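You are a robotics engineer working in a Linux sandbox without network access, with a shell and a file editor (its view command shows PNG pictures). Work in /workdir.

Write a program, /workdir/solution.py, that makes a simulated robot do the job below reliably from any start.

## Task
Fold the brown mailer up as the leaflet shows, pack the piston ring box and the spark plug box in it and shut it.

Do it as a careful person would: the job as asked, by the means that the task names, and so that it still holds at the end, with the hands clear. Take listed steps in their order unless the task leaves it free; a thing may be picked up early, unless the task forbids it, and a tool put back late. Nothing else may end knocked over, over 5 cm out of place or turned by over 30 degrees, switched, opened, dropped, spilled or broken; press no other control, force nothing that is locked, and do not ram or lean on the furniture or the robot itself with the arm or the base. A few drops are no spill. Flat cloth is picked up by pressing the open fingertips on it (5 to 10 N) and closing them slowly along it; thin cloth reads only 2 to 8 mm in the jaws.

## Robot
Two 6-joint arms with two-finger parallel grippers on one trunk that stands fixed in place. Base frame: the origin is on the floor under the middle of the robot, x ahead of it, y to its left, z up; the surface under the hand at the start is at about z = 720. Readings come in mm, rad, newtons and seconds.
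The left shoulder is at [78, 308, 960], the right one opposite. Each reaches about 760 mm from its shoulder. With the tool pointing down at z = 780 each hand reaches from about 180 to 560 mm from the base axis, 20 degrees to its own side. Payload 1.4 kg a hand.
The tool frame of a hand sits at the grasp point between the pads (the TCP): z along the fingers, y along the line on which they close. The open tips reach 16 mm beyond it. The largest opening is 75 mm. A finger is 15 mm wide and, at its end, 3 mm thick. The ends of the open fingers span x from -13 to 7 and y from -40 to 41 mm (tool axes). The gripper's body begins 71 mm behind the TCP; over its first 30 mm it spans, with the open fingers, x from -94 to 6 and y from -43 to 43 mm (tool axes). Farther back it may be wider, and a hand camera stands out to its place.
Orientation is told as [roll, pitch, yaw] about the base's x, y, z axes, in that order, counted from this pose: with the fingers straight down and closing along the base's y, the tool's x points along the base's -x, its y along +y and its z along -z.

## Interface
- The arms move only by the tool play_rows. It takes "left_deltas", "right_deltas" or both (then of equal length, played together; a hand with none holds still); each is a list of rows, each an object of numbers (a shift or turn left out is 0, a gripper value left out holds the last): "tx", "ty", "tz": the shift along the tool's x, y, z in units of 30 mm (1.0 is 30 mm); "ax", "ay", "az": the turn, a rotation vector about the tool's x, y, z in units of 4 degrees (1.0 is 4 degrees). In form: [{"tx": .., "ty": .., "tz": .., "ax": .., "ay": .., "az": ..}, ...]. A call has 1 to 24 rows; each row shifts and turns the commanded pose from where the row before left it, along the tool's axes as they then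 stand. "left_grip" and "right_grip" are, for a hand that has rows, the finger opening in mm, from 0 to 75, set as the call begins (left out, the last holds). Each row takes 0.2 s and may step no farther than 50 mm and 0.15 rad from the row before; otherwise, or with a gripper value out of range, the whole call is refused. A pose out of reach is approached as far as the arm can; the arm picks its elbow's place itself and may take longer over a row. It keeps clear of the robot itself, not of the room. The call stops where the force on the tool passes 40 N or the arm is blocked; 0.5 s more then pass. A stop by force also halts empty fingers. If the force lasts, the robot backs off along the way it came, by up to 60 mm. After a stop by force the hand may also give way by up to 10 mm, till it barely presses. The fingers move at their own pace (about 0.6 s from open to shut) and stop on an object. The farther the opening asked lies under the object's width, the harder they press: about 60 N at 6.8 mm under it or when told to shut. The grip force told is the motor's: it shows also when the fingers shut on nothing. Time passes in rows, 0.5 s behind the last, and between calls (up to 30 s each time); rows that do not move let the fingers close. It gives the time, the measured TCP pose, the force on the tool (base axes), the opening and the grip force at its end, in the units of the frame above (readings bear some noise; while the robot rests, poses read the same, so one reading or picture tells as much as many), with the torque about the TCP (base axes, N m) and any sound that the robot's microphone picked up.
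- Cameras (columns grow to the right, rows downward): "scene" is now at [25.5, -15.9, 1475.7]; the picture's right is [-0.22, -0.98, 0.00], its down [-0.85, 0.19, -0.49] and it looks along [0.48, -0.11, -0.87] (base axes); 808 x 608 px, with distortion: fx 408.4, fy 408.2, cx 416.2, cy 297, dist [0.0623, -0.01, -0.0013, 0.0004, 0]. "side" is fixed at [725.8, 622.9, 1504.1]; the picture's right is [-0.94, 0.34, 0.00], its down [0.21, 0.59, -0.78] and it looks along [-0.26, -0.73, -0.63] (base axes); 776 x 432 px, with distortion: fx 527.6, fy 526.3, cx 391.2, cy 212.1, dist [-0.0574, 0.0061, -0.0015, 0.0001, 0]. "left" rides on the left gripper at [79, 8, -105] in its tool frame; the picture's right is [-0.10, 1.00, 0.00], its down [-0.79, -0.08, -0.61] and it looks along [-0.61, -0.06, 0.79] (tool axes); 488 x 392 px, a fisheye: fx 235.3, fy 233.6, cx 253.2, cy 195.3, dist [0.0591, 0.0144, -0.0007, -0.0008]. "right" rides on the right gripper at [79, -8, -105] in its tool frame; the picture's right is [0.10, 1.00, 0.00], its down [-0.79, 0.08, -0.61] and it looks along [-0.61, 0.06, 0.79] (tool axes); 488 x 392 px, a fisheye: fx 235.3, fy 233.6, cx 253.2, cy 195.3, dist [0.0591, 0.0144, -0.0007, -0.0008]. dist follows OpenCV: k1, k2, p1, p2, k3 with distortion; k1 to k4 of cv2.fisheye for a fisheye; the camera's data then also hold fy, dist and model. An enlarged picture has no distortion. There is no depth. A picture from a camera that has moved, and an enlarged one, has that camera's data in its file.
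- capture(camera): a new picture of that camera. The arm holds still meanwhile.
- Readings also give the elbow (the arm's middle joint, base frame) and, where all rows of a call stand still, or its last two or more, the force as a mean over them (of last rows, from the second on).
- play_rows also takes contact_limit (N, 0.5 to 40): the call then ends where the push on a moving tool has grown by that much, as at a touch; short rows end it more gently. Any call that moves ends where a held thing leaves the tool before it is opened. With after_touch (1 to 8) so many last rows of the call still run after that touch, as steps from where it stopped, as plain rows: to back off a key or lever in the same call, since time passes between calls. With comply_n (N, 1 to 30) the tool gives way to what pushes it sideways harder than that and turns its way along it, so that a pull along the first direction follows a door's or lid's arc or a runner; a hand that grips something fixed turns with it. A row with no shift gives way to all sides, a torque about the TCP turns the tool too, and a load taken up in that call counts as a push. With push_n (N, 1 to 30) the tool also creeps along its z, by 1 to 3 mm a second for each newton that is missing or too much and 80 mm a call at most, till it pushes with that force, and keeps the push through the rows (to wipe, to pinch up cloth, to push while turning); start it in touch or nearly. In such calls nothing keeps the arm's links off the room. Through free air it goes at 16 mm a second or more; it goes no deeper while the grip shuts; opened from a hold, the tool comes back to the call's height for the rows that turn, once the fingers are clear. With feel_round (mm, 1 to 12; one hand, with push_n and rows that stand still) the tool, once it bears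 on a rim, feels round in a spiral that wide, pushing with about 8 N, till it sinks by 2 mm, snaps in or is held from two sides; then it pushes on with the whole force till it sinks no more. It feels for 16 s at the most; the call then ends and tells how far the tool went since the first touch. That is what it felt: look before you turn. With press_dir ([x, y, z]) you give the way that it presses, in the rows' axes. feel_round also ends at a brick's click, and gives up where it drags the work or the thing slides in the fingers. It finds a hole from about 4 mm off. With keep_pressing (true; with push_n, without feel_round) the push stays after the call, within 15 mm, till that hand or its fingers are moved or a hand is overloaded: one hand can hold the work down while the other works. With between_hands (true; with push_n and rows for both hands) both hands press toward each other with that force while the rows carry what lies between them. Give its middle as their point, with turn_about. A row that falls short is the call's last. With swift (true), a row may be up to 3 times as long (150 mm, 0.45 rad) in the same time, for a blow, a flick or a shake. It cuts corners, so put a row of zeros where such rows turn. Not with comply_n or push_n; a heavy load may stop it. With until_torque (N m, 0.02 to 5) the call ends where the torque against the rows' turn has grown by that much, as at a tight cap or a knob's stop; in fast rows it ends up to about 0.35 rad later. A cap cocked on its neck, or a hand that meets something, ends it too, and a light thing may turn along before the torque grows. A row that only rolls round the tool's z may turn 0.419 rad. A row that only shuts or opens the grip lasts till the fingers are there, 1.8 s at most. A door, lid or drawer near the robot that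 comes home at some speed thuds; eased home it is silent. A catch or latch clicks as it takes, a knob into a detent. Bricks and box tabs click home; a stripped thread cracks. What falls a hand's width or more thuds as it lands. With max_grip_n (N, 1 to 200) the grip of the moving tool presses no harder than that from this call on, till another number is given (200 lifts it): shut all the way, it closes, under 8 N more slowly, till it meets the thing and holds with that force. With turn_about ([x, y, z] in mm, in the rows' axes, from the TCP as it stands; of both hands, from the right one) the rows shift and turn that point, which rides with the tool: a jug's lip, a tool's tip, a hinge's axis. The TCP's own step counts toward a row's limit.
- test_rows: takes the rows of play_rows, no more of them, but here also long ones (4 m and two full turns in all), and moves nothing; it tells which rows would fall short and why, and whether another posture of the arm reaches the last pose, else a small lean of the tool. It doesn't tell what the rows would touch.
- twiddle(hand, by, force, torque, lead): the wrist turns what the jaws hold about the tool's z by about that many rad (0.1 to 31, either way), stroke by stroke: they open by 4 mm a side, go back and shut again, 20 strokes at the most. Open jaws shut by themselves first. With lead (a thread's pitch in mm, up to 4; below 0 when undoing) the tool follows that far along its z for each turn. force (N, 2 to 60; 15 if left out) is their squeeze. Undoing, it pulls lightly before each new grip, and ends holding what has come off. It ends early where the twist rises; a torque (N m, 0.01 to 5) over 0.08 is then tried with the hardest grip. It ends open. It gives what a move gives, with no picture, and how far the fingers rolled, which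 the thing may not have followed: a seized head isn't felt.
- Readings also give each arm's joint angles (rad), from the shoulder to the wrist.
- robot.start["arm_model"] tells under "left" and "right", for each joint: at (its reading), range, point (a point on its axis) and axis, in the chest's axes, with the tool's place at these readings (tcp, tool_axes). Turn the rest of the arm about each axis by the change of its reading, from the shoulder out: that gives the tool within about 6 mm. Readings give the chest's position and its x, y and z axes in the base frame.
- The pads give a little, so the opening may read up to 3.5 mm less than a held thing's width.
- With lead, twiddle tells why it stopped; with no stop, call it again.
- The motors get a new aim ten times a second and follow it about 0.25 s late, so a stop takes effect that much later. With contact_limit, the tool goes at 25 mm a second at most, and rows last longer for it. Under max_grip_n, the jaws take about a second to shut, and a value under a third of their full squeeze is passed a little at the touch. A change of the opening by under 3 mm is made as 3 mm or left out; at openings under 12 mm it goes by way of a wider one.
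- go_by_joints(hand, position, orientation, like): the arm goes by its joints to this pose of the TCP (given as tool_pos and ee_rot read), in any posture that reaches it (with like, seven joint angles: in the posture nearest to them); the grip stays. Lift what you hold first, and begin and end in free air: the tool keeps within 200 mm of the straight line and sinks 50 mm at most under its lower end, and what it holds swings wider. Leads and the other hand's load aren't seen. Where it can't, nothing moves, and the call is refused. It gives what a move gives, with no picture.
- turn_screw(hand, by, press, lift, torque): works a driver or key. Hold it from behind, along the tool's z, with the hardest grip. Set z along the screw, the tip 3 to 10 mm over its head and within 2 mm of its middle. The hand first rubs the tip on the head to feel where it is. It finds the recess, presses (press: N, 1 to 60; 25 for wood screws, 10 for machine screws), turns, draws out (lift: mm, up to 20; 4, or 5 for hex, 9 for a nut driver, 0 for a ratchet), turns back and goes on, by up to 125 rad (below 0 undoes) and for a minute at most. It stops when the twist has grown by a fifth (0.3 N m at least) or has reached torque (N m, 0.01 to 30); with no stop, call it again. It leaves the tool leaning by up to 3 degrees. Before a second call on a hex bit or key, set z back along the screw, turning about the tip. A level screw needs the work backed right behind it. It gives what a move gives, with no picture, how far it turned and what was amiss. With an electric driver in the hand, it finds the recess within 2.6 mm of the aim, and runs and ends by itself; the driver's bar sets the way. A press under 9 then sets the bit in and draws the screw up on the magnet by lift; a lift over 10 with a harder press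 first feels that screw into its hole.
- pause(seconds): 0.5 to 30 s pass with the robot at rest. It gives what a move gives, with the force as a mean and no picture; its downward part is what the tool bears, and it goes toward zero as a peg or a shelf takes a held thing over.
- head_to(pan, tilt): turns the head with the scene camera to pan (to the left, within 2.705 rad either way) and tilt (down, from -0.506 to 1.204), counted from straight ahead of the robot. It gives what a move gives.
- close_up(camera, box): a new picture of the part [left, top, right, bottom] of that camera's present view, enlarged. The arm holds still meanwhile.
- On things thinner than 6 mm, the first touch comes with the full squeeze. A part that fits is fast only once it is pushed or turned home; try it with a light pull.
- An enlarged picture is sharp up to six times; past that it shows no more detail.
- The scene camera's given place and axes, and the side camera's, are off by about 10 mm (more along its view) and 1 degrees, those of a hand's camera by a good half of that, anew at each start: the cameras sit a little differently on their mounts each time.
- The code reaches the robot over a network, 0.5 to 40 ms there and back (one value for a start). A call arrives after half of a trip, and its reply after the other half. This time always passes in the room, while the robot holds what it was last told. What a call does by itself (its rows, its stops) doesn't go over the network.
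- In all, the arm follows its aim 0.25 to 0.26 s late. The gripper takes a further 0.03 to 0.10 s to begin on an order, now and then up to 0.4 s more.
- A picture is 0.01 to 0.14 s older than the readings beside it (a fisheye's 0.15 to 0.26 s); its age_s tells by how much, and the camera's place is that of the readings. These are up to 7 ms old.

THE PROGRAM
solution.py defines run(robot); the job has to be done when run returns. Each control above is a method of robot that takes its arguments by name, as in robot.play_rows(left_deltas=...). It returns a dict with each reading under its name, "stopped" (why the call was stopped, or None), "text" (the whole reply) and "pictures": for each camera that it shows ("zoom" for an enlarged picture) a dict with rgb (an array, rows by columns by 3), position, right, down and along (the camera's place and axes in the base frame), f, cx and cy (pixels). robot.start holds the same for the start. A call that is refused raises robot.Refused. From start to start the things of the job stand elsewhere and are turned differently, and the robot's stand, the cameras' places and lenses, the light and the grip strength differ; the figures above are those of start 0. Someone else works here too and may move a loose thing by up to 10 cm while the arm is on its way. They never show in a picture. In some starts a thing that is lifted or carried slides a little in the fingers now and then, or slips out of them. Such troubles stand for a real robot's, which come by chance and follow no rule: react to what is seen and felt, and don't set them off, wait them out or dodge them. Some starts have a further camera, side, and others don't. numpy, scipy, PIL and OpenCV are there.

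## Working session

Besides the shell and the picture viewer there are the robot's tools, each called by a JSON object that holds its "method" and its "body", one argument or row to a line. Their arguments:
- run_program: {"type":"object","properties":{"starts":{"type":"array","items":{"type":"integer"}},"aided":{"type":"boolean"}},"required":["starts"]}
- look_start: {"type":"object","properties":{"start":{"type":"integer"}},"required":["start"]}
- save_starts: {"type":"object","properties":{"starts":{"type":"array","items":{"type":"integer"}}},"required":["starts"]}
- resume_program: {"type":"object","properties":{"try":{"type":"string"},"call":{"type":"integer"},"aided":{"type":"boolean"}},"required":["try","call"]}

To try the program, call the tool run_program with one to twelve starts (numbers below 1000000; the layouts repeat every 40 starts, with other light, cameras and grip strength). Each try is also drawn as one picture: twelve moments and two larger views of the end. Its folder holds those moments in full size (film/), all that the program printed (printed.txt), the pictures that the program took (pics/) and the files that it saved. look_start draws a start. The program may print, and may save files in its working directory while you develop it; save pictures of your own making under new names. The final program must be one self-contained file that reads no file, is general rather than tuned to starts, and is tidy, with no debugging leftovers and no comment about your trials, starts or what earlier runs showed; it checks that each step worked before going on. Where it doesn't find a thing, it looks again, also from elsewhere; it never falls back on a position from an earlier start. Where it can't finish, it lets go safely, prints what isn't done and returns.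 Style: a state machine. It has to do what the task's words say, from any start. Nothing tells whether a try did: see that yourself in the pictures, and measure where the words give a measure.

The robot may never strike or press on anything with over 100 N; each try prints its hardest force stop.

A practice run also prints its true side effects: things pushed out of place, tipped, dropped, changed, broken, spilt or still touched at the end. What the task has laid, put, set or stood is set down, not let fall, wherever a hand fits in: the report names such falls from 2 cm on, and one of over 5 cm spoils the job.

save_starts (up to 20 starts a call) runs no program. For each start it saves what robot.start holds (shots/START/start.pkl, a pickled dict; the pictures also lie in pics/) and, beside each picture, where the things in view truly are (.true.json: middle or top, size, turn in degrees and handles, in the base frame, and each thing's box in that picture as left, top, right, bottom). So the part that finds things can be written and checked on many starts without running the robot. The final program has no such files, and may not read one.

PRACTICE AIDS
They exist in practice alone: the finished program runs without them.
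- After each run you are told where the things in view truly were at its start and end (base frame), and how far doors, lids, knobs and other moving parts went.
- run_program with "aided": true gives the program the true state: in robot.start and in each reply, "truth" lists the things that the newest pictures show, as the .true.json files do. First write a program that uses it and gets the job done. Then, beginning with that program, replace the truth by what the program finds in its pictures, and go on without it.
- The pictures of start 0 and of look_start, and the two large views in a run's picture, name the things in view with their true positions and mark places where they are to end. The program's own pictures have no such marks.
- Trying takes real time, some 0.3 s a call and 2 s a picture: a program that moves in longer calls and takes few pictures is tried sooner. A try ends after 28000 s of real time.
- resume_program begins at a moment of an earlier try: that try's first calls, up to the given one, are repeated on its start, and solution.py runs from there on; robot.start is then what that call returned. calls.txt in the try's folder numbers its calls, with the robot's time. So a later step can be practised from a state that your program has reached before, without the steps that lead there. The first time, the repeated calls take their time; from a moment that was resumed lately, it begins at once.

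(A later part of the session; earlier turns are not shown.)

```bash
cd /workdir; sed -n 520,790p src/p5_job.py
```

```text
    def pin_flap(self, side):
        if self.pinning != side or self.arms[side].gap < 60:
            x = next((x for x in (190, 170, 135) if self.depth(self.mailer.to_base(side * x * X)) > 12), 115)
            self.pin(side, standing(vec(side * x, 0, CARD), lean(outward(-side), 28, outward(side))), 66, 18)

    def back_wall(self):
        if self.mailer.angles["back wall"] < 30:
            self.raise_wall("back wall", LEFT if self.mailer.centre[1] > -70 else RIGHT)
        self.pin_flap(RIGHT)
        self.expect({sided(side, "back ear"): -5 for side in (LEFT, RIGHT)})
        self.crease(LEFT, "back wall", BACK_WALL, 85.5)
        self.push(LEFT, "back wall", LID_BACK, 62, 70, 0)
        return "front_wall"

    def front_wall(self):
        if self.mailer.angles["front wall"] < 30:
            self.raise_wall("front wall", LEFT)
        self.pin_flap(RIGHT)
        self.crease(LEFT, "front wall", FRONT_WALL, 77)
        return "left_ears"

    def ears(self, side):
        self.pin_flap(-side)
        self.crease(side, sided(side, "front ear"), FRONT_EAR, 78)
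        self.crease(side, sided(side, "back ear"), BACK_EAR, 78)

    def left_ears(self):
        self.ears(LEFT)
        return "right_ears"

    def right_ears(self):
        self.ears(RIGHT)
        return "right_side"

    def square_up(self, side):
        """Short of upright, the back wall's ears stand too high for the side walls to close over them."""
        for aim in (90, 92, 94):
            if self.mailer.angles["back wall"] < 87:
                self.push(side, "back wall", BACK_WALL, aim, 88, 0)

    def hold(self, side, spot):
        """One hand takes the mailer by its front wall and presses it on the bench."""
        arm = self.arms[side]
        self.unpin()
        self.make_way(self.other(arm))
        self.travel(arm, self.mailer.placed(spot.shifted(55 * Z - 4 * Y)), grip=36)
        self.sight(arm)
        self.work(arm, [spot])
        self.settle(arm)
        self.set_grip(arm, 0, squeeze=40)
        self.move(arm, [replace(arm.spot(), force=-12 * Z)])
        self.tell(arm, "hold")
        self.pinning = side
        self.expect({"front wall": 88}, 4)
        self.look()

    def tip_up(self, level, angles):
        """The holding hand turns the mailer about the edge of its own side."""
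        edge, axis = self.mailer.to_base(self.pinning * HALF_WIDTH * X), self.mailer.axes @ Y * self.pinning
        self.move(self.arms[self.pinning], [Spot(edge + about(axis, angle) @ (level.point - edge), about(axis, angle) @ level.axes)
                                            for angle in angles])

    def raise_side(self, side):
        arm, holder = self.arms[side], self.arms[-side]
        under = shovel_spot(side, 20).shifted(0 * Z)
        self.travel(arm, self.mailer.placed(under.shifted(34 * side * X + 20 * Z)), grip=0)
        self.sight(arm)
        self.work(arm, [under.shifted(34 * side * X)])
        level = holder.goal
        self.tip_up(level, (0, 3, 6, 9, 12))
        self.work(arm, [under])
        self.tip_up(level, (8, 4, 0))
        self.move(holder, [level])
        self.expect(side_angles(side, 13, 7, 6), 5)
        self.look()
        self.work(arm, [shovel_spot(side, angle) for angle in steps(20, 92, 6)], pace=12)
        self.tell(arm, "raised")
        self.call("pause", seconds=SETTING_TIME)

    def roll_side(self, side):
        """The open hand rolls the inner wall over the ears and goes down astride of it."""
        arm = self.arms[side]
        self.work(arm, [roll_spot(side, angle) for angle in steps(0, 90, 8)], grip=ROLL_GAP)
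        self.settle(arm, 2)
        self.work(arm, [astride_spot(side, 65, 52, 3), astride_spot(side, 63, 34, 3)], pace=6)
        self.tell(arm, "astride")
        self.set_grip(arm, 42)
        self.work(arm, [astride_spot(side, 70, 32)])
        self.set_grip(arm, 31)
        self.work(arm, [astride_spot(side, 73, 30), astride_spot(side, 76, 12)], pace=6)
        self.settle(arm, 2)
        self.peek("low")

    def seat_tab(self, side):
        """A squeeze slides the tab over the floor to its slot; a light grip then draws it down till it clicks."""
        arm, clicks = self.arms[side], self.clicks
        for grip, down in ((3, 10), (7, 16), (12, 20), (3, 14), (18, 22)):
            self.set_grip(arm, 0, squeeze=58)
            self.work(arm, [astride_spot(side, 81, 13)], pace=5)
            self.set_grip(arm, 0, squeeze=grip)
            self.work(arm, [astride_spot(side, 81, 11, down)], pace=4)
            self.tell(arm, "pressed")
            self.work(arm, [astride_spot(side, 81, 10)])
            if self.clicks > clicks:
                break
            self.set_grip(arm, 24)
            self.work(arm, [astride_spot(side, 77, 13)])
            self.settle(arm, 2)
        else:
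            raise Setback("the tab does not click")
        self.set_grip(arm, 28)
        self.work(arm, [astride_spot(side, 82, 34), astride_spot(side, 82, 80)])
        self.expect(side_angles(side, 90, 81, 98), 1)

    def fold_side(self, side):
        self.hold(-side, hold_spot(-side))
        self.square_up(side)
        self.raise_side(side)
        self.roll_side(side)
        self.seat_tab(side)
        self.unpin()
        for arm in self.arms.values():
            self.make_way(arm)
        self.look()

    def right_side(self):
        self.fold_side(RIGHT)
        return "left_side"

    def left_side(self):
        self.fold_side(LEFT)
        return "pack"

    # -------------------------------------------------------------- packing

    def put_in(self, parcel, arm):
        """Carries a held box in over a side wall, sees how it sits in the fingers, and sets it down."""
        side, half = SIDES[arm.name], parcel.size[2] / 2
        spot = self.grasp_spot(replace(parcel, centre=vec(parcel.berth, 2, 0)), TO_FRONT, PACKING_TILT).shifted((CARD - BENCH) * Z)
        above = spot.shifted(vec(0, -10, 76))
        self.move(arm, [arm.goal.shifted(90 * Z)], pace=20)
        self.travel(arm, self.mailer.placed(above.shifted(vec(-side * 215 - parcel.berth, 0, 15))))
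        self.work(arm, [above], pace=25)
        self.settle(arm, 2.5)
        parcel.centre, parcel.yaw = self.mailer.to_base(vec(parcel.berth, -8, 76 + CARD + half)) - arm.miss(), self.mailer.yaw + 90
        before, view = arm.spot().point, self.sight(arm, parcel.balls())
        parcel.centre = parcel.centre + arm.spot().point - before
        view.balls = self.hiding(arm)
        found, score = fit_parcel(view, view.camera(self.belief.state), parcel, 16)
        slid = (found.centre - parcel.centre) @ self.mailer.axes[:, 1] * (score > GOOD_PARCEL)
        self.note("in hand", round(score, 2), (found.centre - parcel.centre) @ self.mailer.axes, found.yaw - parcel.yaw)
        spot = spot.shifted(-slid * Y)
        self.work(arm, [spot.shifted(66 * Z)])
        self.settle(arm, 1.5)
        self.work(arm, [spot.shifted(6 * Z)], pace=8)
        self.tell(arm, "inside")
        self.work(arm, [spot.shifted(vec(0, 2, 4))])
        self.settle(arm, 1.5)
        self.work(arm, [replace(spot.shifted(2 * Y), force=-2 * Z)], pace=3)
        self.tell(arm, "down")
        self.set_grip(arm, parcel.size[1] + 11)
        parcel.held, parcel.packed = False, True
        parcel.centre = self.mailer.to_base(vec(parcel.berth, 4, CARD + half))
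        self.work(arm, [spot.shifted(vec(0, -1, 30)), above])
        view = self.sight(arm, parcel.balls())
        view.balls = self.hiding(arm)
        found, score = fit_parcel(view, view.camera(self.belief.state), parcel, 16)
        self.note("packed", round(score, 2), self.mailer.from_base(found.centre), wrapped(found.yaw - self.mailer.yaw - 90, 180))
        self.peek("packed")

    def pack(self):
        for parcel in self.parcels:
            if not parcel.packed:
                for arm in self.arms.values():
                    self.rest(arm)
                self.look()
                self.look_at_parcels()
                grasps = self.grasps(parcel, [PACKING_TILT])
                if not grasps:
                    raise Setback(f"the {parcel.name} cannot be taken where it lies")
                self.take_parcel(parcel, *grasps[0])
                self.put_in(parcel, grasps[0][0])
        for arm in self.arms.values():
            self.make_way(arm)
        self.look()
        return "tuck_flap"

    # -------------------------------------------------------------- shutting

    def hold_lid(self, side):
        arm, spot = self.arms[side], lid_hold_spot(side)
        self.make_way(self.other(arm))
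        self.travel(arm, self.mailer.placed(lid_hold_spot(side, 138, 135, 50)), grip=40)
        self.sight(arm)
        self.work(arm, [spot])
        self.settle(arm, 2)
        self.set_grip(arm, 0, squeeze=40)
        self.move(arm, [replace(arm.spot(), force=-14 * Z)])
        self.tell(arm, "hold")
        self.pinning = side

    def tuck_flap(self):
        self.hold_lid(RIGHT)
        self.crease(LEFT, "tuck flap", TUCK_FLAP, 66)
        return "first_wing"

    def first_wing(self):
        if not self.pinning:
            self.hold_lid(RIGHT)
        self.crease(LEFT, "left lid wing", LID_WING, 86)
        return "second_wing"

    def second_wing(self):
        self.hold(LEFT, hold_spot(LEFT, 38, 44, 50))
        self.crease(RIGHT, "right lid wing", LAST_WING, 78)
        self.unpin()
        for arm in self.arms.values():
            self.make_way(arm)
        self.look()
        return "shut"

    def tuck_in(self, side):
        """The open hand takes the fold between lid and tuck flap, and swings it on till the flap is behind the front wall."""
        arm, lid, tuck = self.arms[side], self.mailer.angles["lid"], self.mailer.angles["tuck flap"]
        first = fold_spot(side, lid, tuck, 54)
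        self.travel(arm, self.mailer.placed(first.shifted(25 * Z)), grip=54)
        self.sight(arm)
        self.work(arm, [first.shifted(6 * Z)])
        self.settle(arm, 1.5)
        self.work(arm, [fold_spot(side, lid, angle, 54, 3 * min(1, (angle - tuck) / 15)) for angle in steps(tuck, 105, 6)], pace=6)
        for least, tuck, gap, closing in ((10, 117, 43, 0.7), (25, 127, 33, 2)):
            self.work(arm, [fold_spot(side, max(lid, least), tuck, gap, 2.5, closing)], pace=6, grip=gap, squeeze=12)
        self.peek("vee")
        effort = self.drive(arm, lambda angle, effort: fold_spot(side, angle, 127, 33, 1.5, 2.5 * effort),
                            steps(max(lid, 25), 72, 5), 1, 0.07)
        self.peek("72")
        for tilt, gap in ((29, 40), (15, 49), (0, 60)):
            effort = self.drive(arm, lambda angle, effort: lid_spot(side, angle, tilt, gap, 3.5 * effort), [70], effort, 0.07, grip=gap)
        self.work(arm, [lid_spot(side, angle, 0, 60, 4 * effort) for angle in steps(70, 90, 5)], pace=5)

    def shut(self):
        lid, tuck = self.mailer.angles["lid"], self.mailer.angles["tuck flap"]
        spots = [lambda side: fold_spot(side, lid, tuck, 54).shifted(25 * Z), lambda side: fold_spot(side, 72, 127, 33)]
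        side = max(self.arms, key=lambda side: min(self.arms[side].margin(self.mailer.placed(spot(side))) for spot in spots))
        arm = self.arms[side]
        if lid < 74:
            self.tuck_in(side)
        else:
            self.travel(arm, self.mailer.placed(lid_spot(side, lid, 0, 60, 0).shifted(25 * Z)), grip=60)
            self.sight(arm)
            self.work(arm, [lid_spot(side, angle, 0, 60, 4) for angle in steps(lid, 90, 5)], pace=5)
        self.work(arm, [lid_spot(side, 90, 0, 60, 14)])
        self.call("pause", seconds=SETTING_TIME)
        self.work(arm, [lid_spot(side, 90, 0, 60, 0), lid_spot(side, 90, 0, 60, 0).shifted(50 * Z)], pace=8)
        self.expect({"lid": 85, "tuck flap": 90})
        for arm in self.arms.values():
            self.rest(arm)
        self.look()
        if self.mailer.angles["lid"] < 86:
            raise Setback("the lid does not stay shut")
        return "done"


def run(robot):
    Job(robot).run()
```

```bash
cd /workdir; cat src/p1_arm.py; cat src/p2_mailer.py
```

```text
"""Folds the brown mailer, packs the two small boxes in it and shuts it.

Lengths are in mm and forces in N. The mailer's own frame has its origin under the middle of its
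floor, X to its right, Y toward its lid and Z up; hinge angles are in degrees, 0 when flat.
"""
import time
from collections import Counter
from dataclasses import dataclass, field, replace
from itertools import islice, product, takewhile

import cv2
import numpy as np
from scipy.spatial.transform import Rotation

# ------------------------------------------------------------------ geometry

X, Y, Z = np.eye(3)
BENCH = 720.0


def vec(*values):
    return np.array(values, float)


def unit(vector):
    return vector / (np.linalg.norm(vector, axis=-1, keepdims=True) + 1e-12)


def turn(vector):
    """The rotation matrix of a rotation vector."""
    return cv2.Rodrigues(np.asarray(vector, float))[0]


def turn_vector(axes):
    return Rotation.from_matrix(axes).as_rotvec()


def about(axis, degrees):
    return turn(axis * np.radians(degrees))


def heading(degrees):
    return vec(np.cos(np.radians(degrees)), np.sin(np.radians(degrees)), 0)


def bearing(vector):
    return np.degrees(np.arctan2(vector[1], vector[0]))


def wrapped(degrees, period=360):
    return (degrees + period / 2) % period - period / 2


def steps(first, last, step):
    return np.linspace(first, last, int(np.ceil(abs(last - first) / step)) + 1)


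def lean(toward, tilt, camera):
    """Tool axes: fingers down, the camera on the bearing `camera`, then the tips tilted to `toward`."""
    return about(heading(toward - 90), tilt) @ about(Z, camera) @ np.diag([1.0, -1, -1])


# ------------------------------------------------------------------ arms

SIDES = {"left": 1, "right": -1}
LOW = vec(-2.583, -1.536, 0.26, -1.536, 0.035, -2.059)
HIGH = vec(3.019, 2.059, 3.054, 1.536, 3.107, 2.059)
UPPER_ARM, FOREARM, FOREARM_KINK = 264.0, np.hypot(245, 60), np.arctan2(60, 245)
FLANGE_TO_TCP = vec(166.3, 0, -44)
FLANGE_TO_TOOL = np.array([[0, 0, 1.0], [0, 1, 0], [-1, 0, 0]])
POINTING_DOWN = np.diag([-1.0, 1, -1])
GAINS = vec(80, 80, 80, 10, 10, 10)                          # N m / rad
FLEX = np.radians([0.11, 0.06, 0.11, 0.4, 0.5, 0.5])         # rad / N m, behind the encoders
SAG = np.radians([0, 0.11, 0.33, 0.55, 0.5, 0.5])            # the same under the arm's own weight
BACKLASH = np.radians([0.2, 0.22, 0.23, 0.22, 0.12, 0.6])
PLAY = BACKLASH + np.radians([0.2, 0.6, 0.35, 0.35, 0.3, 0.25])   # backlash and friction together
TIP = vec(0, 0, 15.5)


def arm_base(name):
    return vec(60, 300 * SIDES[name], 960)


def links(name, q):
    """The TCP, the tool's axes, and a point and the axis of each joint."""
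    mirror = -SIDES[name]
    base = arm_base(name)
    swivel = turn(Z * mirror * q[0])
    shoulder = base + swivel @ vec(20, 0, 0)
    elbow = shoulder + swivel @ turn(Y * q[1]) @ vec(0, 0, UPPER_ARM)
    fore = swivel @ turn(Y * (q[1] + q[2] - np.pi / 2))
    knuckle = elbow + fore @ vec(245, 0, 60)
    pitched = fore @ turn(Y * q[3])
    wrist = knuckle + pitched @ vec(74, 0, 0)
    yawed = pitched @ turn(Z * -mirror * (q[4] - np.pi / 2))
    flange = yawed @ turn(X * mirror * q[5])
    across = swivel[:, 1]
    return (wrist + flange @ FLANGE_TO_TCP, flange @ FLANGE_TO_TOOL,
            np.array([base, shoulder, elbow, knuckle, wrist, wrist]),
            np.array([Z * mirror, across, across, across, -mirror * pitched[:, 2], mirror * yawed[:, 0]]))


def solve(name, tcp, axes):
    """The joint angles for a tool pose, and how far inside the arm's limits they are (rad)."""
    mirror = -SIDES[name]
    flange = axes @ FLANGE_TO_TOOL.T
    wrist = tcp - flange @ FLANGE_TO_TCP - arm_base(name)
    azimuth = np.arctan2(wrist[1], wrist[0])
    swivel = turn(Z * azimuth)
    along = swivel.T @ flange[:, 0]
    sideways, pitch = np.arcsin(np.clip(along[1], -1, 1)), np.arctan2(-along[2], along[0])
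    pitched = swivel @ turn(Y * pitch)
    knuckle = swivel.T @ (wrist - 74 * pitched[:, 0]) - vec(20, 0, 0)
    span = np.hypot(knuckle[0], knuckle[2])
    bend = np.arccos(np.clip((span ** 2 - UPPER_ARM ** 2 - FOREARM ** 2) / (2 * UPPER_ARM * FOREARM), -1, 1))
    shoulder = (np.arctan2(knuckle[0], knuckle[2])
                - np.arctan2(FOREARM * np.sin(bend), UPPER_ARM + FOREARM * np.cos(bend)))
    elbow = bend + FOREARM_KINK
    roll = (pitched @ turn(Z * sideways)).T @ flange
    q = vec(mirror * azimuth, shoulder, elbow, pitch - (shoulder + elbow - np.pi / 2),
            np.pi / 2 - mirror * sideways, mirror * np.arctan2(roll[2, 1], roll[1, 1]))
    return q, min((q - LOW).min(), (HIGH - q).min(), (UPPER_ARM + FOREARM - 4 - span) / 150)


def tool_pose(reply, name):
    axes = Rotation.from_euler("xyz", reply[name + "_ee_rot"]).as_matrix() @ POINTING_DOWN
    return np.array(reply[name + "_tool_pos"], float), axes


@dataclass
class Spot:
    """Where the point `tip` of a tool is to be, how the tool is turned, and the force it exerts there."""
    point: np.ndarray
    axes: np.ndarray
    force: np.ndarray = field(default_factory=lambda: np.zeros(3))
    tip: np.ndarray = field(default_factory=lambda: TIP)

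    @property
    def tcp(self):
        return self.point - self.axes @ self.tip

    def shifted(self, by):
        return replace(self, point=self.point + by, force=np.zeros(3))


class Setback(Exception):
    """A step did not go as planned; it can be tried again."""


class Arm:
    """Turns true poses of the fingers into commands for soft joints with friction and wrong zeros."""

    def __init__(self, name, reply):
        self.name = name
        self.offset = np.zeros(6)
        self.read(reply)
        self.start_over()

    def read(self, reply):
        self.reading = tool_pose(reply, self.name)
        self.motors = solve(self.name, *self.reading)[0]
        self.gap = reply[self.name + "_finger_gap"]

    def start_over(self):
        """Goes on from where the arm stands, as after a stop."""
        self.sent = self.reading
        self.lead, self.slack, self.load = np.zeros((3, 6))
        self.wanted = self.joints()
        self.goal = self.spot()

    def bending(self, q, load):
        """What the true joint angles have beyond the motors' readings."""
        tcp, axes, points, directions = links(self.name, q)
        middles = np.vstack([(points[1:4] + points[2:5]) / 2, points[4], tcp + axes @ vec(-38, 0, -110)])
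        weights = 9.81e-3 * vec(1.3, 1.0, 0.45, 0.4, 0.75)
        levers = np.cross(directions[:, None], middles[None] - points[:, None])[..., 2]
        gravity = -(np.triu(levers, -1) * weights).sum(1)
        return self.offset + SAG * gravity - FLEX * load - self.slack

    def joints(self):
        return self.motors + self.bending(self.motors, self.load)

    def spot(self, tip=TIP):
        tcp, axes = links(self.name, self.joints())[:2]
        return Spot(tcp + axes @ tip, axes, tip=tip)

    def joints_for(self, spot):
        return solve(self.name, spot.tcp, spot.axes)[0]

    def margin(self, spot):
        """How far inside their limits the motors are at a spot."""
        q, margin = solve(self.name, spot.tcp, spot.axes)
        q = q - self.offset
        return min(margin, (q - LOW).min(), (HIGH - q).min())

    def command(self):
        q = self.wanted - self.bending(self.wanted, self.load) + self.lead - self.slack + self.load / GAINS
        return links(self.name, np.clip(q, LOW + 0.02, HIGH - 0.02))[:2]

    def step_to(self, spot):
        q, margin = solve(self.name, spot.tcp, spot.axes)
        if margin < -0.1 or spot.point[2] < BENCH - 3:
            raise Setback(f"the {self.name} hand cannot reach {spot.point.round()}")
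        points, directions = links(self.name, q)[2:]
        self.lead = np.clip(self.lead + 8 * (q - self.wanted), -PLAY, PLAY)
        self.slack = self.lead * BACKLASH / PLAY
        self.load = np.cross(directions, (spot.point - points) / 1000) @ spot.force
        self.wanted, self.goal = q, spot
        return self.command()

    def follow(self, spots, pace):
        """Commands for straight lines through the spots, `pace` mm a row."""
        commands = []
        for spot in spots:
            old = self.goal
            start = old.tcp + old.axes @ spot.tip
            twist = turn_vector(old.axes.T @ spot.axes)
            rows = int(np.ceil(max(1, np.linalg.norm(spot.point - start) / pace, np.linalg.norm(twist) / 0.12,
                                   np.linalg.norm(spot.force - old.force) / (1 + pace / 5))))
            for share in np.arange(1, rows + 1) / rows:
                commands.append(self.step_to(Spot(
                    start + (spot.point - start) * share, old.axes @ turn(twist * share),
                    old.force + (spot.force - old.force) * share, spot.tip)))
        return commands

    def swing(self, path):
        """Commands for a path of joint angles through free air."""
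        poses = [links(self.name, q)[:2] for q in path]
        return [self.step_to(Spot(tcp + axes @ TIP, axes)) for tcp, axes in poses]

    def miss(self):
        return self.goal.point - self.spot(self.goal.tip).point

    def nudge(self):
        """A command that makes up for what the joints still lack of the last spot."""
        lack = self.wanted - self.joints()
        way = np.sign(lack)
        lead = way * np.maximum(0.8 * PLAY, way * (self.lead + lack - self.slack) + BACKLASH)
        self.lead = np.where(abs(lack) > np.radians(0.12), np.clip(lead, -4 * PLAY, 4 * PLAY), self.lead)
        return [self.command()]

    def rows(self, commands):
        """The rows of play_rows for the commands; one that is too long is cut up."""
        rows = []
        for tcp, axes in commands:
            (start, old), twist = self.sent, turn_vector(self.sent[1].T @ axes)
            pieces = int(max(np.linalg.norm(tcp - start) / 48, np.linalg.norm(twist) / 0.145)) + 1
            for piece in range(pieces):
                shift = (old @ turn(twist * piece / pieces)).T @ (tcp - start) / pieces
                values = [*shift / 30, *np.degrees(twist / pieces) / 4]
                rows.append(dict(zip(("tx", "ty", "tz", "ax", "ay", "az"), map(float, values))))
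            self.sent = tcp, axes
        return rows


def arm_balls(name, q, gap):
    """Balls (x, y, z, radius) that fill the hand and the forearm, the fingers' first."""
    tcp, axes, points, directions = links(name, q)
    hand = [(x, side * (gap / 2 + max(0, (10 - z) * 0.16)), z, radius) for side in (1, -1) for x, z, radius in
            ((0, 10, 5), (-3, -2, 8), (-14, -14, 9), (-2, -18, 8), (-8, -36, 14), (-32, -36, 14),
             (-8, -58, 16), (-40, -58, 16), (-76, -60, 16))]
    hand += [(x, y, -82, 19) for x in (-10, -44, -78) for y in (-28, 0, 28)]
    hand += [(-44, 0, z, 31) for z in (-110, -135, -160, -185)]
    hand += [(x, SIDES[name] * x / 10, -120, 8) for x in (5, 25, 45, 62)] + [(80, 8 * SIDES[name], -118, 18)]
    hand = np.array(hand, float)
    hand[:, :3] = hand[:, :3] @ axes.T + tcp
    forearm = [(*(points[3] + (points[2] - points[3]) * share + 15 * Z), 42) for share in np.linspace(0.15, 1, 7)]
    motor = directions[4] * SIDES[name]
    wrist = [(*(points[4] + 72 * motor), 31), (*(points[4] + 68 * motor + 0.28 * (points[3] - points[4])), 31),
             (*(points[4] + 10 * motor), 32), (*(0.8 * points[3] + 0.2 * points[4] + 7 * motor), 46)]
    return np.vstack([hand, wrist, forearm])


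def finger_ridges():
    """Points along the four edges of the shut fingers."""
    heights = np.arange(15.5, -54, -1.5)
    back = np.interp(-heights, [-15.5, 30, 53], [-6, -45, -92])
    half = np.interp(-heights, [-15.5, 12, 53], [2.3, 7, 24])
    return np.vstack([np.c_[x, side * half, heights] for x in (back, np.full_like(back, 6)) for side in (1, -1)])


FINGER_RIDGES = finger_ridges()


def standing(point, axes):
    """A hand whose fingertips stand on a level surface at a point."""
    return Spot(point, axes, tip=TIP - np.clip(8 * axes[2], -1, 1) * (6, 2.3, 0))


def gap_to_trunk(balls):
    outside = np.maximum(abs(balls[:, :3] - vec(20, 0, 840)) - vec(108, 400, 22), 0)
    return (np.linalg.norm(outside, axis=1) - balls[:, 3]).min() - 40


def gap_between(balls, others):
    distances = np.linalg.norm(balls[:, None, :3] - others[None, :, :3], axis=2)
    return (distances - balls[:, None, 3] - others[None, :, 3]).min()


# ------------------------------------------------------------------ the mailer

CARD = 2.8
HALF_WIDTH, HALF_DEPTH, HEIGHT = 85.7, 50.5, 58.8
EAR_HINGE, EAR_LENGTH = 82.4, 46.0
LID_LENGTH, LID_HALF_WIDTH, WING_LENGTH, TUCK_LENGTH = 97.7, 74.4, 49.8, 53.6
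OUTER_WALL, WALL_TOP, INNER_WALL = 59.0, 6.9, 56.2
LEFT, RIGHT = -1, 1


@dataclass
class Panel:
    """A piece of the flat blank with the hinge that joins it to its parent."""
    parent: str
    pivot: np.ndarray
    axis: np.ndarray
    outline: np.ndarray


def sided(side, name):
    return ("right " if side == RIGHT else "left ") + name


def make_panels():
    def symmetric(half):
        return np.array(half + [(-x, y) for x, y in half[::-1]])

    ear = np.array([(82.4, 53.8), (124.5, 53.8), (128.4, 57.7), (128.4, 91.3), (104, 106.2), (82.4, 107.4)])
    wing = np.array([(74.4, 112.1), (85, 114.2), (95, 119.3), (105, 128), (115, 140), (124.2, 153.8),
                     (124.2, 183.6), (74.4, 201)])
    outer = np.array([(85.7, -50.5), (90, -52), (144.7, -52), (144.7, 52), (90, 52), (85.7, 50.5)])
    top = np.array([(144.7, -47.8), (151.6, -47.8), (151.6, 47.8), (144.7, 47.8)])
    inner = np.array([(151.6, -47.8), (207.8, -44.8), (207.8, 44.8), (151.6, 47.8)])
    panels = {
        "floor": Panel(None, 0 * X, X, symmetric([(85.7, -50.5), (85.7, 50.5)])),
        "front wall": Panel("floor", -50.5 * Y, -X, symmetric(
            [(3.3, -99), (8.5, -102.8), (11, -109.4), (82.4, -109.4), (82.4, -50.5)])),
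        "back wall": Panel("floor", 50.5 * Y, X, symmetric([(82.4, 50.5), (82.4, 109.3)])),
        "lid": Panel("back wall", 109.3 * Y, X, symmetric([(74.4, 109.3), (74.4, 207)])),
        "tuck flap": Panel("lid", 207 * Y, X, symmetric(
            [(69.9, 207), (69.9, 238.6), (68.1, 247.1), (63.4, 254.1), (56.3, 258.9), (48, 260.6)]))}
    for side in (LEFT, RIGHT):
        for name, parent, hinge, outline in (
                ("front ear", "front wall", 82.4, ear * (1, -1)), ("back ear", "back wall", 82.4, ear),
                ("outer wall", "floor", 85.7, outer), ("wall top", sided(side, "outer wall"), 144.7, top),
                ("inner wall", sided(side, "wall top"), 151.6, inner), ("lid wing", "lid", 74.4, wing)):
            panels[sided(side, name)] = Panel(parent, side * hinge * X, -side * Y, outline * (side, 1))
    return panels


PANELS = make_panels()
NAMES = list(PANELS)
FLOOR_CORNERS = np.c_[PANELS["floor"].outline, np.zeros(4)]


RASTER_ORIGIN = vec(215, 115)
SLOTS = [np.array([(80.7, -11), (76.3, -11), (76.3, 11), (80.7, 11)]) * (side, 1) for side in (LEFT, RIGHT)]


def blank_raster():
    """The flat blank at half a millimetre a cell: which panel lies there."""
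    raster = np.full((770, 860), -1, np.int16)
    for index, outline in [*enumerate(panel.outline for panel in PANELS.values()), *((-1, slot) for slot in SLOTS)]:
        cv2.fillPoly(raster, [((outline + RASTER_ORIGIN) * 16).astype(np.int32)], index, shift=3)
    return raster


BLANK = blank_raster()


def panel_at(points):
    columns, rows = np.moveaxis((points[..., :2] + RASTER_ORIGIN) * 2 + 0.5, -1, 0)
    return BLANK[np.clip(rows, 0, BLANK.shape[0] - 1).astype(int), np.clip(columns, 0, BLANK.shape[1] - 1).astype(int)]


def inside(outline, points):
    a, b = outline, np.roll(outline, -1, 0)
    x, y = points[:, :1], points[:, 1:2]
    crossing = a[:, 0] + (y - a[:, 1]) * (b[:, 0] - a[:, 0]) / (b[:, 1] - a[:, 1] + 1e-12)
    return (((a[:, 1] > y) != (b[:, 1] > y)) & (x < crossing)).sum(1) % 2 == 1


def distance_to(outline, points):
    """Distance in the plane from points to a polygon, 0 inside it."""
    edges = np.roll(outline, -1, 0) - outline
    offsets = points[:, None, :2] - outline
    shares = np.clip((offsets * edges).sum(2) / (edges ** 2).sum(1), 0, 1)
    return np.linalg.norm(offsets - shares[..., None] * edges, axis=2).min(1) * ~inside(outline, points)


def panel_frames(angles):
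    """For each panel the rotation and shift from the flat blank's mid-plane to the mailer's frame."""
    frames = {"floor": (np.eye(3), Z * CARD / 2)}
    for name, panel in PANELS.items():
        if panel.parent:
            fold = about(panel.axis, angles.get(name, 0))
            axes, shift = frames[panel.parent]
            frames[name] = axes @ fold, axes @ (panel.pivot - fold @ panel.pivot) + shift
    return frames


def on_panel(name, angles, x, y, z=0):
    """Where a point of the flat blank gets to, and its panel's axes."""
    axes, shift = panel_frames(angles)[name]
    return axes @ vec(x, y, z) + shift, axes


def against(angles, point, axes, force=0.0, off=0.0, face=1):
    """Shut fingers that push on the card's outer face (-1: inner), their tip at a point of the blank and never lower."""
    place, panel = on_panel(NAMES[panel_at(vec(*point))], angles, *point)
    in_plane = [index for index, (other, _) in enumerate(panel_frames(angles).values()) if other[:, 2] @ panel[:, 2] > 0.95]
    panel = panel * (1, 1, face)
    normal = panel[:, 2]
    back = unit(-normal + Z * max(0, normal[2]))
    ridges, way = (FINGER_RIDGES - TIP) @ axes.T @ panel + CARD / 2 * Z, back @ panel
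    depths = -ridges[:, 2] / way[2]
    on_card = np.isin(panel_at((ridges + depths[:, None] * way)[:, :2] + point), in_plane)
    push = normal - 0.5 * min(0, axes[:, 2] @ normal) * axes[:, 2]
    return Spot(place + (depths[on_card].max(initial=CARD / 2) + off) * back, axes, force * push / (push @ normal))


@dataclass
class Mailer:
    centre: np.ndarray
    yaw: float
    angles: dict = field(default_factory=lambda: dict.fromkeys(NAMES[1:], 0.0))

    @property
    def axes(self):
        return about(Z, self.yaw)

    def to_base(self, points):
        return points @ self.axes.T + self.centre

    def from_base(self, points):
        return (points - self.centre) @ self.axes

    def placed(self, spot):
        axes = self.axes
        return Spot(self.to_base(spot.point), axes @ spot.axes, axes @ spot.force, spot.tip)

    def gaps_to(self, balls):
        """For each panel how far it is from the nearest of the balls."""
        points, gaps = self.from_base(balls[:, :3]), {}
        for name, (axes, shift) in panel_frames(self.angles).items():
            flat = (points - shift) @ axes
            gaps[name] = (np.hypot(distance_to(PANELS[name].outline, flat), flat[:, 2]) - balls[:, 3]).min() - CARD / 2
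        return gaps


@dataclass
class Parcel:
    """One of the two boxes to be packed; its yaw is the bearing of its length."""
    name: str
    size: np.ndarray
    green: bool
    berth: float            # where along X it is to lie in the mailer
    centre: np.ndarray = None
    yaw: float = 0.0
    held: bool = False
    packed: bool = False

    def ball(self):
        """One ball that holds the box however it is turned."""
        return vec(*self.centre[:2], BENCH, np.linalg.norm(self.size[:2]) / 2)[None]

    def balls(self):
        spans = (self.size - self.size[2]) / 2
        grid = np.array(list(product(*(steps(-span, span, 14) for span in spans))))
        return np.c_[grid @ about(Z, self.yaw).T + self.centre, np.full(len(grid), 0.75 * self.size[2])]

    def gap_to(self, balls):
        if self.centre is None:
            return np.inf
        outside = np.maximum(abs((balls[:, :3] - self.centre) @ about(Z, self.yaw)) - self.size / 2, 0)
        return (np.linalg.norm(outside, axis=1) - balls[:, 3]).min()
```

```bash
cd /workdir; cat src/p4_motion.py; cat dev/build.py
```

```text
# ------------------------------------------------------------------ moving

BACK_OF_BENCH = (410, 65), (560, 500)      # distance from the front edge and height of the ramp and the leaflet


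def rest_spot(name):
    return Spot(vec(290, 420 * SIDES[name], 905), POINTING_DOWN)


def joint_path(corners):
    """Rows of joint angles through the corners, eased at both ends."""
    corners = np.array(corners)
    lengths = abs(np.diff(corners, axis=0) / vec(0.08, 0.08, 0.08, 0.11, 0.11, 0.12)).max(1)
    marks = np.r_[0, np.cumsum(lengths)]
    strides = np.r_[0.5, np.ones(max(0, int(np.ceil(marks[-1] - 1.6)))), 0.6, 0.35, 0.15]
    stations = np.cumsum(strides) / strides.sum() * marks[-1]
    return list(np.transpose([np.interp(stations, marks, joint) for joint in corners.T]))


class Body:
    """Both arms, moved one at a time and kept clear of each other and of the work."""

    def __init__(self, robot):
        self.robot = robot
        self.arms = {side: Arm(name, robot.start) for side, name in ((LEFT, "left"), (RIGHT, "right"))}
        self.mailer = self.edge = None
        self.parcels = []
        self.clicks = 0

    def call(self, control, **arguments):
        reply = getattr(self.robot, control)(**arguments)
        self.clicks += "click" in reply["text"]
        if "left_tool_pos" in reply:
            for arm in self.arms.values():
                arm.read(reply)
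        return reply

    def other(self, arm):
        return self.arms[RIGHT if arm is self.arms[LEFT] else LEFT]

    def play_together(self, commands, **options):
        rows = {arm.name + "_deltas": arm.rows(poses) for arm, poses in commands.items()}
        length = max(map(len, rows.values()))
        rows = {key: some + [{"tx": 0.0}] * (length - len(some)) for key, some in rows.items()}
        for first in range(0, length, 24):
            reply = self.call("play_rows", **{key: some[first:first + 24] for key, some in rows.items()}, **options)
            options = {}
            if reply["stopped"] or "out of reach" in reply["text"]:
                for arm in commands:
                    arm.start_over()
                raise Setback(reply["stopped"] or "a row fell short")
        return reply

    def play(self, arm, commands, grip=None, squeeze=200):
        options = {} if grip is None else {arm.name + "_grip": float(grip), "max_grip_n": float(squeeze)}
        return self.play_together({arm: commands}, **options)

    def move(self, arm, spots, pace=12, **options):
        return self.play(arm, arm.follow(spots, pace), **options)

    def work(self, arm, spots, pace=12, **options):
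        """Moves through spots that are given in the mailer's frame."""
        return self.move(arm, [self.mailer.placed(spot) for spot in spots], pace, **options)

    def set_grip(self, arm, opening, squeeze=200):
        return self.play(arm, [arm.sent] * (6 if squeeze < 200 else 2), grip=opening, squeeze=squeeze)

    def touch_down(self, arm, spot, force):
        """Sets the fingertips gently on a spot (base frame) and presses down."""
        self.move(arm, [spot.shifted(7 * Z)])
        self.settle(arm, 2.5)
        self.play(arm, arm.follow([replace(spot, force=-3 * Z)], 2.5) + arm.follow([replace(spot, force=-force * Z)], 12))

    def settle(self, arm, within=1.2):
        for _ in range(3):
            if np.linalg.norm(arm.miss()) < within:
                break
            before = arm.motors
            self.play(arm, arm.nudge())
            arm.slack = np.clip(arm.slack + arm.motors - before, -BACKLASH, BACKLASH)

    def go_by_joints(self, arm, spot):
        """The one move to an absolute pose; after it the commanded pose is known."""
        (tcp, axes), = arm.follow([spot], np.inf)[-1:]
        turned = Rotation.from_matrix(axes @ POINTING_DOWN).as_euler("xyz")
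        self.call("go_by_joints", hand=arm.name, position=tcp.tolist(), orientation=turned.tolist(),
                  like=np.insert(arm.wanted, 2, 0).tolist())
        arm.sent = tcp, axes

    def depth(self, points):
        """How far behind the bench's front edge points are."""
        normal, offset = self.edge
        return points @ normal - offset

    def gap_to_back(self, balls):
        """How far the balls are from what stands along the back of the bench."""
        if self.edge is None:
            return np.inf
        depth, height = self.depth(balls[:, :3]), balls[:, 2] - BENCH
        return min((np.hypot(np.maximum(back - depth, 0), np.maximum(height - top, 0)) - balls[:, 3]).min()
                   for back, top in BACK_OF_BENCH)

    def room_at(self, arm, spot, gap):
        """How comfortable a spot is for an arm: below 0 it is out of reach or too near the trunk."""
        margin = arm.margin(spot)
        if margin < 0.06:
            return margin - 0.06
        balls = arm_balls(arm.name, arm.joints_for(spot), gap)
        return min(margin - 0.06, (gap_to_trunk(balls) - 20) / 100, (self.gap_to_back(balls) - 10) / 100, 0.25)

    def clearance(self, arm, q, gap):
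        balls, other = arm_balls(arm.name, q, gap), self.other(arm)
        gaps = [(balls[:, 2] - balls[:, 3]).min() - BENCH, self.gap_to_back(balls), gap_to_trunk(balls) - 5,
                gap_between(balls, arm_balls(other.name, other.wanted, other.gap)) - 10]
        gaps += [parcel.gap_to(balls) for parcel in self.parcels if not parcel.held]
        if self.mailer:
            gaps += self.mailer.gaps_to(balls).values()
        return min(gaps)

    def route(self, arm, end, gap):
        """The first of a few ways through the air that keeps clear of everything, else the clearest."""
        def raised(q, by):
            tcp, axes = links(arm.name, q)[:2]
            higher, margin = solve(arm.name, tcp + by * Z, axes)
            return higher if margin > 0.05 or by == 0 else None

        start = arm.wanted
        rest = arm.joints_for(rest_spot(arm.name))
        heights = sorted(product((0, 40, 90, 150), repeat=2), key=sum)
        ways = [[start, raised(start, up), *by, raised(end, down), end] for by in ([], [rest]) for up, down in heights]
        ends = [(links(arm.name, q)[0], self.clearance(arm, q, gap)) for q in (start, end)]
        best, best_slack = None, -np.inf
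        for corners in ways:
            if any(corner is None for corner in corners):
                continue
            path, slack = joint_path(corners), np.inf
            for q in path[:-1]:
                tcp = links(arm.name, q)[0]
                needed = min(22, *(room + 0.1 * np.linalg.norm(tcp - place) - 3 for place, room in ends))
                slack = min(slack, self.clearance(arm, q, gap) - needed)
                if slack < min(best_slack, 0):
                    break
            if slack > best_slack:
                best, best_slack = path, slack
            if slack >= 0:
                break
        return best

    def travel(self, arm, spot, grip=None):
        if arm.margin(spot) < -0.05:
            raise Setback(f"the {arm.name} hand cannot reach {spot.point.round()}")
        path = self.route(arm, arm.joints_for(spot), max(arm.gap, grip or 0))
        self.play(arm, arm.swing(path[:-1]) + [arm.step_to(spot)], grip=grip)

    def rest(self, arm):
        self.travel(arm, rest_spot(arm.name))



# ------------------------------------------------------------------ looking

HEAD_PAN, HEAD_TILT = -0.05, 1.05
SHOULDER_PLATE = np.array([(105, y, 850, 68) for y in range(-400, 401, 30)], float)
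OWN_HAND_BALLS = 31
GOOD_SHARE, GOOD_PARCEL = 0.62, 0.7


class Watcher(Body):
    """The body with its three cameras, and what they tell of the work and of the arms' own errors."""

    def __init__(self, robot):
        super().__init__(robot)
        pictures = robot.start["pictures"]
        self.belief = Belief()
        self.casts = {name: colour_cast(pictures[name]) for name in ("scene", *SIDES)}
        self.mounts = {arm.name: fit_mount(Camera.of(pictures[arm.name]).seen_from(*arm.reading)) for arm in self.arms.values()}
        self.head = None

    def adopt(self):
        self.mailer = mailer_of(self.belief.state)
        for arm in self.arms.values():
            arm.offset = arm_error(self.belief.state, arm.name)

    def expect(self, angles, spread=12):
        for hinge, angle in angles.items():
            self.belief.expect(hinge_index(hinge), angle, spread)
        self.adopt()

    def hiding(self, looking=None):
        """Balls for what the robot hides from a camera."""
        balls = [] if looking else [SHOULDER_PLATE]
        for arm in self.arms.values():
            filled = arm_balls(arm.name, arm.joints(), arm.gap)
            balls.append(filled[:OWN_HAND_BALLS] + (0, 0, 0, 3) if arm is looking else filled + (0, 0, 0, 8))
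        return np.vstack(balls)

    def head_view(self, point, radius):
        """An enlarged picture of what lies within a radius of a point."""
        size = vec(*self.head.picture["rgb"].shape[1::-1])
        half = np.minimum(self.head.picture["f"] * radius / np.linalg.norm(point - self.head.position) * size / size[1], size / 2)
        middle = np.clip(self.head.project(point), half, size - half)
        box = np.r_[middle - half, middle + half].round().astype(int).tolist()
        picture = self.call("close_up", camera="scene", box=box)["pictures"]["zoom"]
        return View(Camera.of(picture), self.casts["scene"], self.hiding())

    def hand_view(self, arm):
        time.sleep(0.4)
        picture = self.call("capture", camera=arm.name)["pictures"][arm.name]
        if self.mounts[arm.name][1] < 0.7 and arm.gap > 74:
            anew = fit_mount(Camera.of(picture).seen_from(*arm.reading))
            self.mounts[arm.name] = max(self.mounts[arm.name], anew, key=lambda mount: mount[1])
        self.belief.expect(SLACK[arm.name], 0, SLACK_SPREAD)
        self.belief.loosen(ZEROS[arm.name], 0.03)
        self.adopt()
        return View(replace(self.mounts[arm.name][0], picture=picture), self.casts[arm.name], self.hiding(arm), arm)

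    def explain(self, view, needed=GOOD_SHARE):
        state, information, share = self.belief.fit(view)
        if share >= needed:
            self.belief.accept(state, information)
            self.adopt()
        return share >= needed

    def search_mailer(self):
        """Finds the mailer wherever it is on the bench."""
        view = self.head_view(vec(440, -60, BENCH), 420)
        for place in self.belief.search(view):
            self.belief.expect(PLACE, place, (10, 10, 4))
            if self.explain(view, 0.5):
                return view
        raise Setback("the mailer is not to be seen")

    def look(self):
        """Sees from the head how the mailer lies after it was touched."""
        view = self.head_view(self.mailer.to_base(vec(0, 50, 50)), 205)
        for place, hinges in (((2.5, 2.5, 1.2), 3.2), ((12, 12, 6), 10)):
            self.belief.loosen(PLACE, place)
            self.belief.loosen(HINGES, hinges)
            if self.explain(view):
                return
        self.search_mailer()

    def sight(self, arm, load=np.zeros((0, 4))):
        """Sees from a hand where its fingers truly are; a mailer that is not where it was is a setback."""
        self.belief.loosen(PLACE, (0.5, 0.5, 0.15))
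        self.belief.loosen(HINGES, 0.7)
        view = self.hand_view(arm)
        view.balls = np.vstack([view.balls, load])
        if not self.explain(view, 0.5):
            before = self.mailer
            self.look()
            if np.linalg.norm(self.mailer.to_base(FLOOR_CORNERS) - before.to_base(FLOOR_CORNERS), axis=1).max() > 10:
                raise Setback("the mailer has moved")
            self.explain(view, 0.35)
        return view

    def sight_parcel(self, arm, parcel):
        """Sees from a hand just where a box lies; one that is not about where it was is a setback."""
        view = self.hand_view(arm)
        self.explain(view, 0.5)
        found, score = fit_parcel(view, view.camera(self.belief.state), parcel, 20)
        self.note("parcel from hand", round(score, 2), found.centre - parcel.centre, wrapped(found.yaw - parcel.yaw, 180))
        if score < GOOD_PARCEL or abs(wrapped(found.yaw - parcel.yaw, 180)) > 20:
            raise Setback(f"the {parcel.name} is not where it was")
        parcel.centre, parcel.yaw = found.centre, found.yaw

    def look_at_parcel(self, parcel):
        """Finds a box from the head: where it was, else anywhere on the bench; says whether it is there."""
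        for anywhere in (False, True):
            if anywhere:
                view = self.head_view(vec(520, 40, BENCH), 380)
                found, score = search_parcel(view, view.camera(self.belief.state), parcel)
                if score < 0.3:
                    return False
                parcel.centre = found.centre
            if parcel.centre is not None:
                view = self.head_view(parcel.centre, 130)
                found, score = fit_parcel(view, view.camera(self.belief.state), parcel, 24)
                if score > GOOD_PARCEL:
                    parcel.centre, parcel.yaw = found.centre, found.yaw
                    return True
        return False

    def look_at_parcels(self):
        for parcel in self.parcels:
            if not parcel.packed and not self.look_at_parcel(parcel):
                raise Setback(f"the {parcel.name} is not to be seen")

    def calibrate(self, arm):
        """A look at the flat blank from two sides tells the arm's errors."""
        side = SIDES[arm.name]
        x, y, _ = self.mailer.to_base(40 * Y)
        for swing, tilt in ((0, 5), (50 * side, 30)):
            for nearer in range(0, 300, 15):
                point = vec(np.clip(x - nearer / 2, 360, 430), side * np.clip(side * y + 70 + nearer, -40, 250), BENCH + 110)
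                away = bearing(point - arm_base(arm.name))
                spot = Spot(point, lean(away - swing, tilt, away + 180 + swing))
                if arm.margin(spot) > 0.15:
                    break
            self.travel(arm, spot, grip=75)
            self.sight(arm)
        self.rest(arm)

    def survey(self):
        """Takes the hands out of the view, then finds the mailer, the boxes and the bench's edge."""
        for arm in self.arms.values():
            self.go_by_joints(arm, rest_spot(arm.name))
        self.call("head_to", pan=HEAD_PAN, tilt=HEAD_TILT)
        self.head = Camera.of(self.call("capture", camera="scene")["pictures"]["scene"])
        self.belief.state[PLACE] = 400, -100, -90
        view = self.search_mailer()
        self.look()
        for arm in self.arms.values():
            self.calibrate(arm)
        self.look_at_parcels()
        on_bench = np.array([thing.centre for thing in (self.mailer, *self.parcels)])
        self.edge = find_bench_edge(view, view.camera(self.belief.state), on_bench)[1:]
"""build.py [final | aid [TRY CALL [STATE]]] [-s STOPSTATE] : concatenates src into solution.py"""
import sys,glob,json
a=sys.argv[1:]; opts={}
while len(a)>1 and a[-2].startswith('--'): opts[a[-2][2:]]=a[-1]; a=a[:-2]
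code=''.join(open(f).read() for f in sorted(glob.glob('/workdir/src/p*.py')))
open('/workdir/dev/sol.py','w').write(code)
if a and a[0]!='final':
    opts.update(mode=a[0],src=a[1] if len(a)>1 else None,call=int(a[2]) if len(a)>2 else None,state=a[3] if len(a)>3 else None)
    code+=f"\nOPTS={opts!r}\n"+open('/workdir/dev/wrap.py').read()
if a: open('/workdir/solution.py','w').write(code)
```

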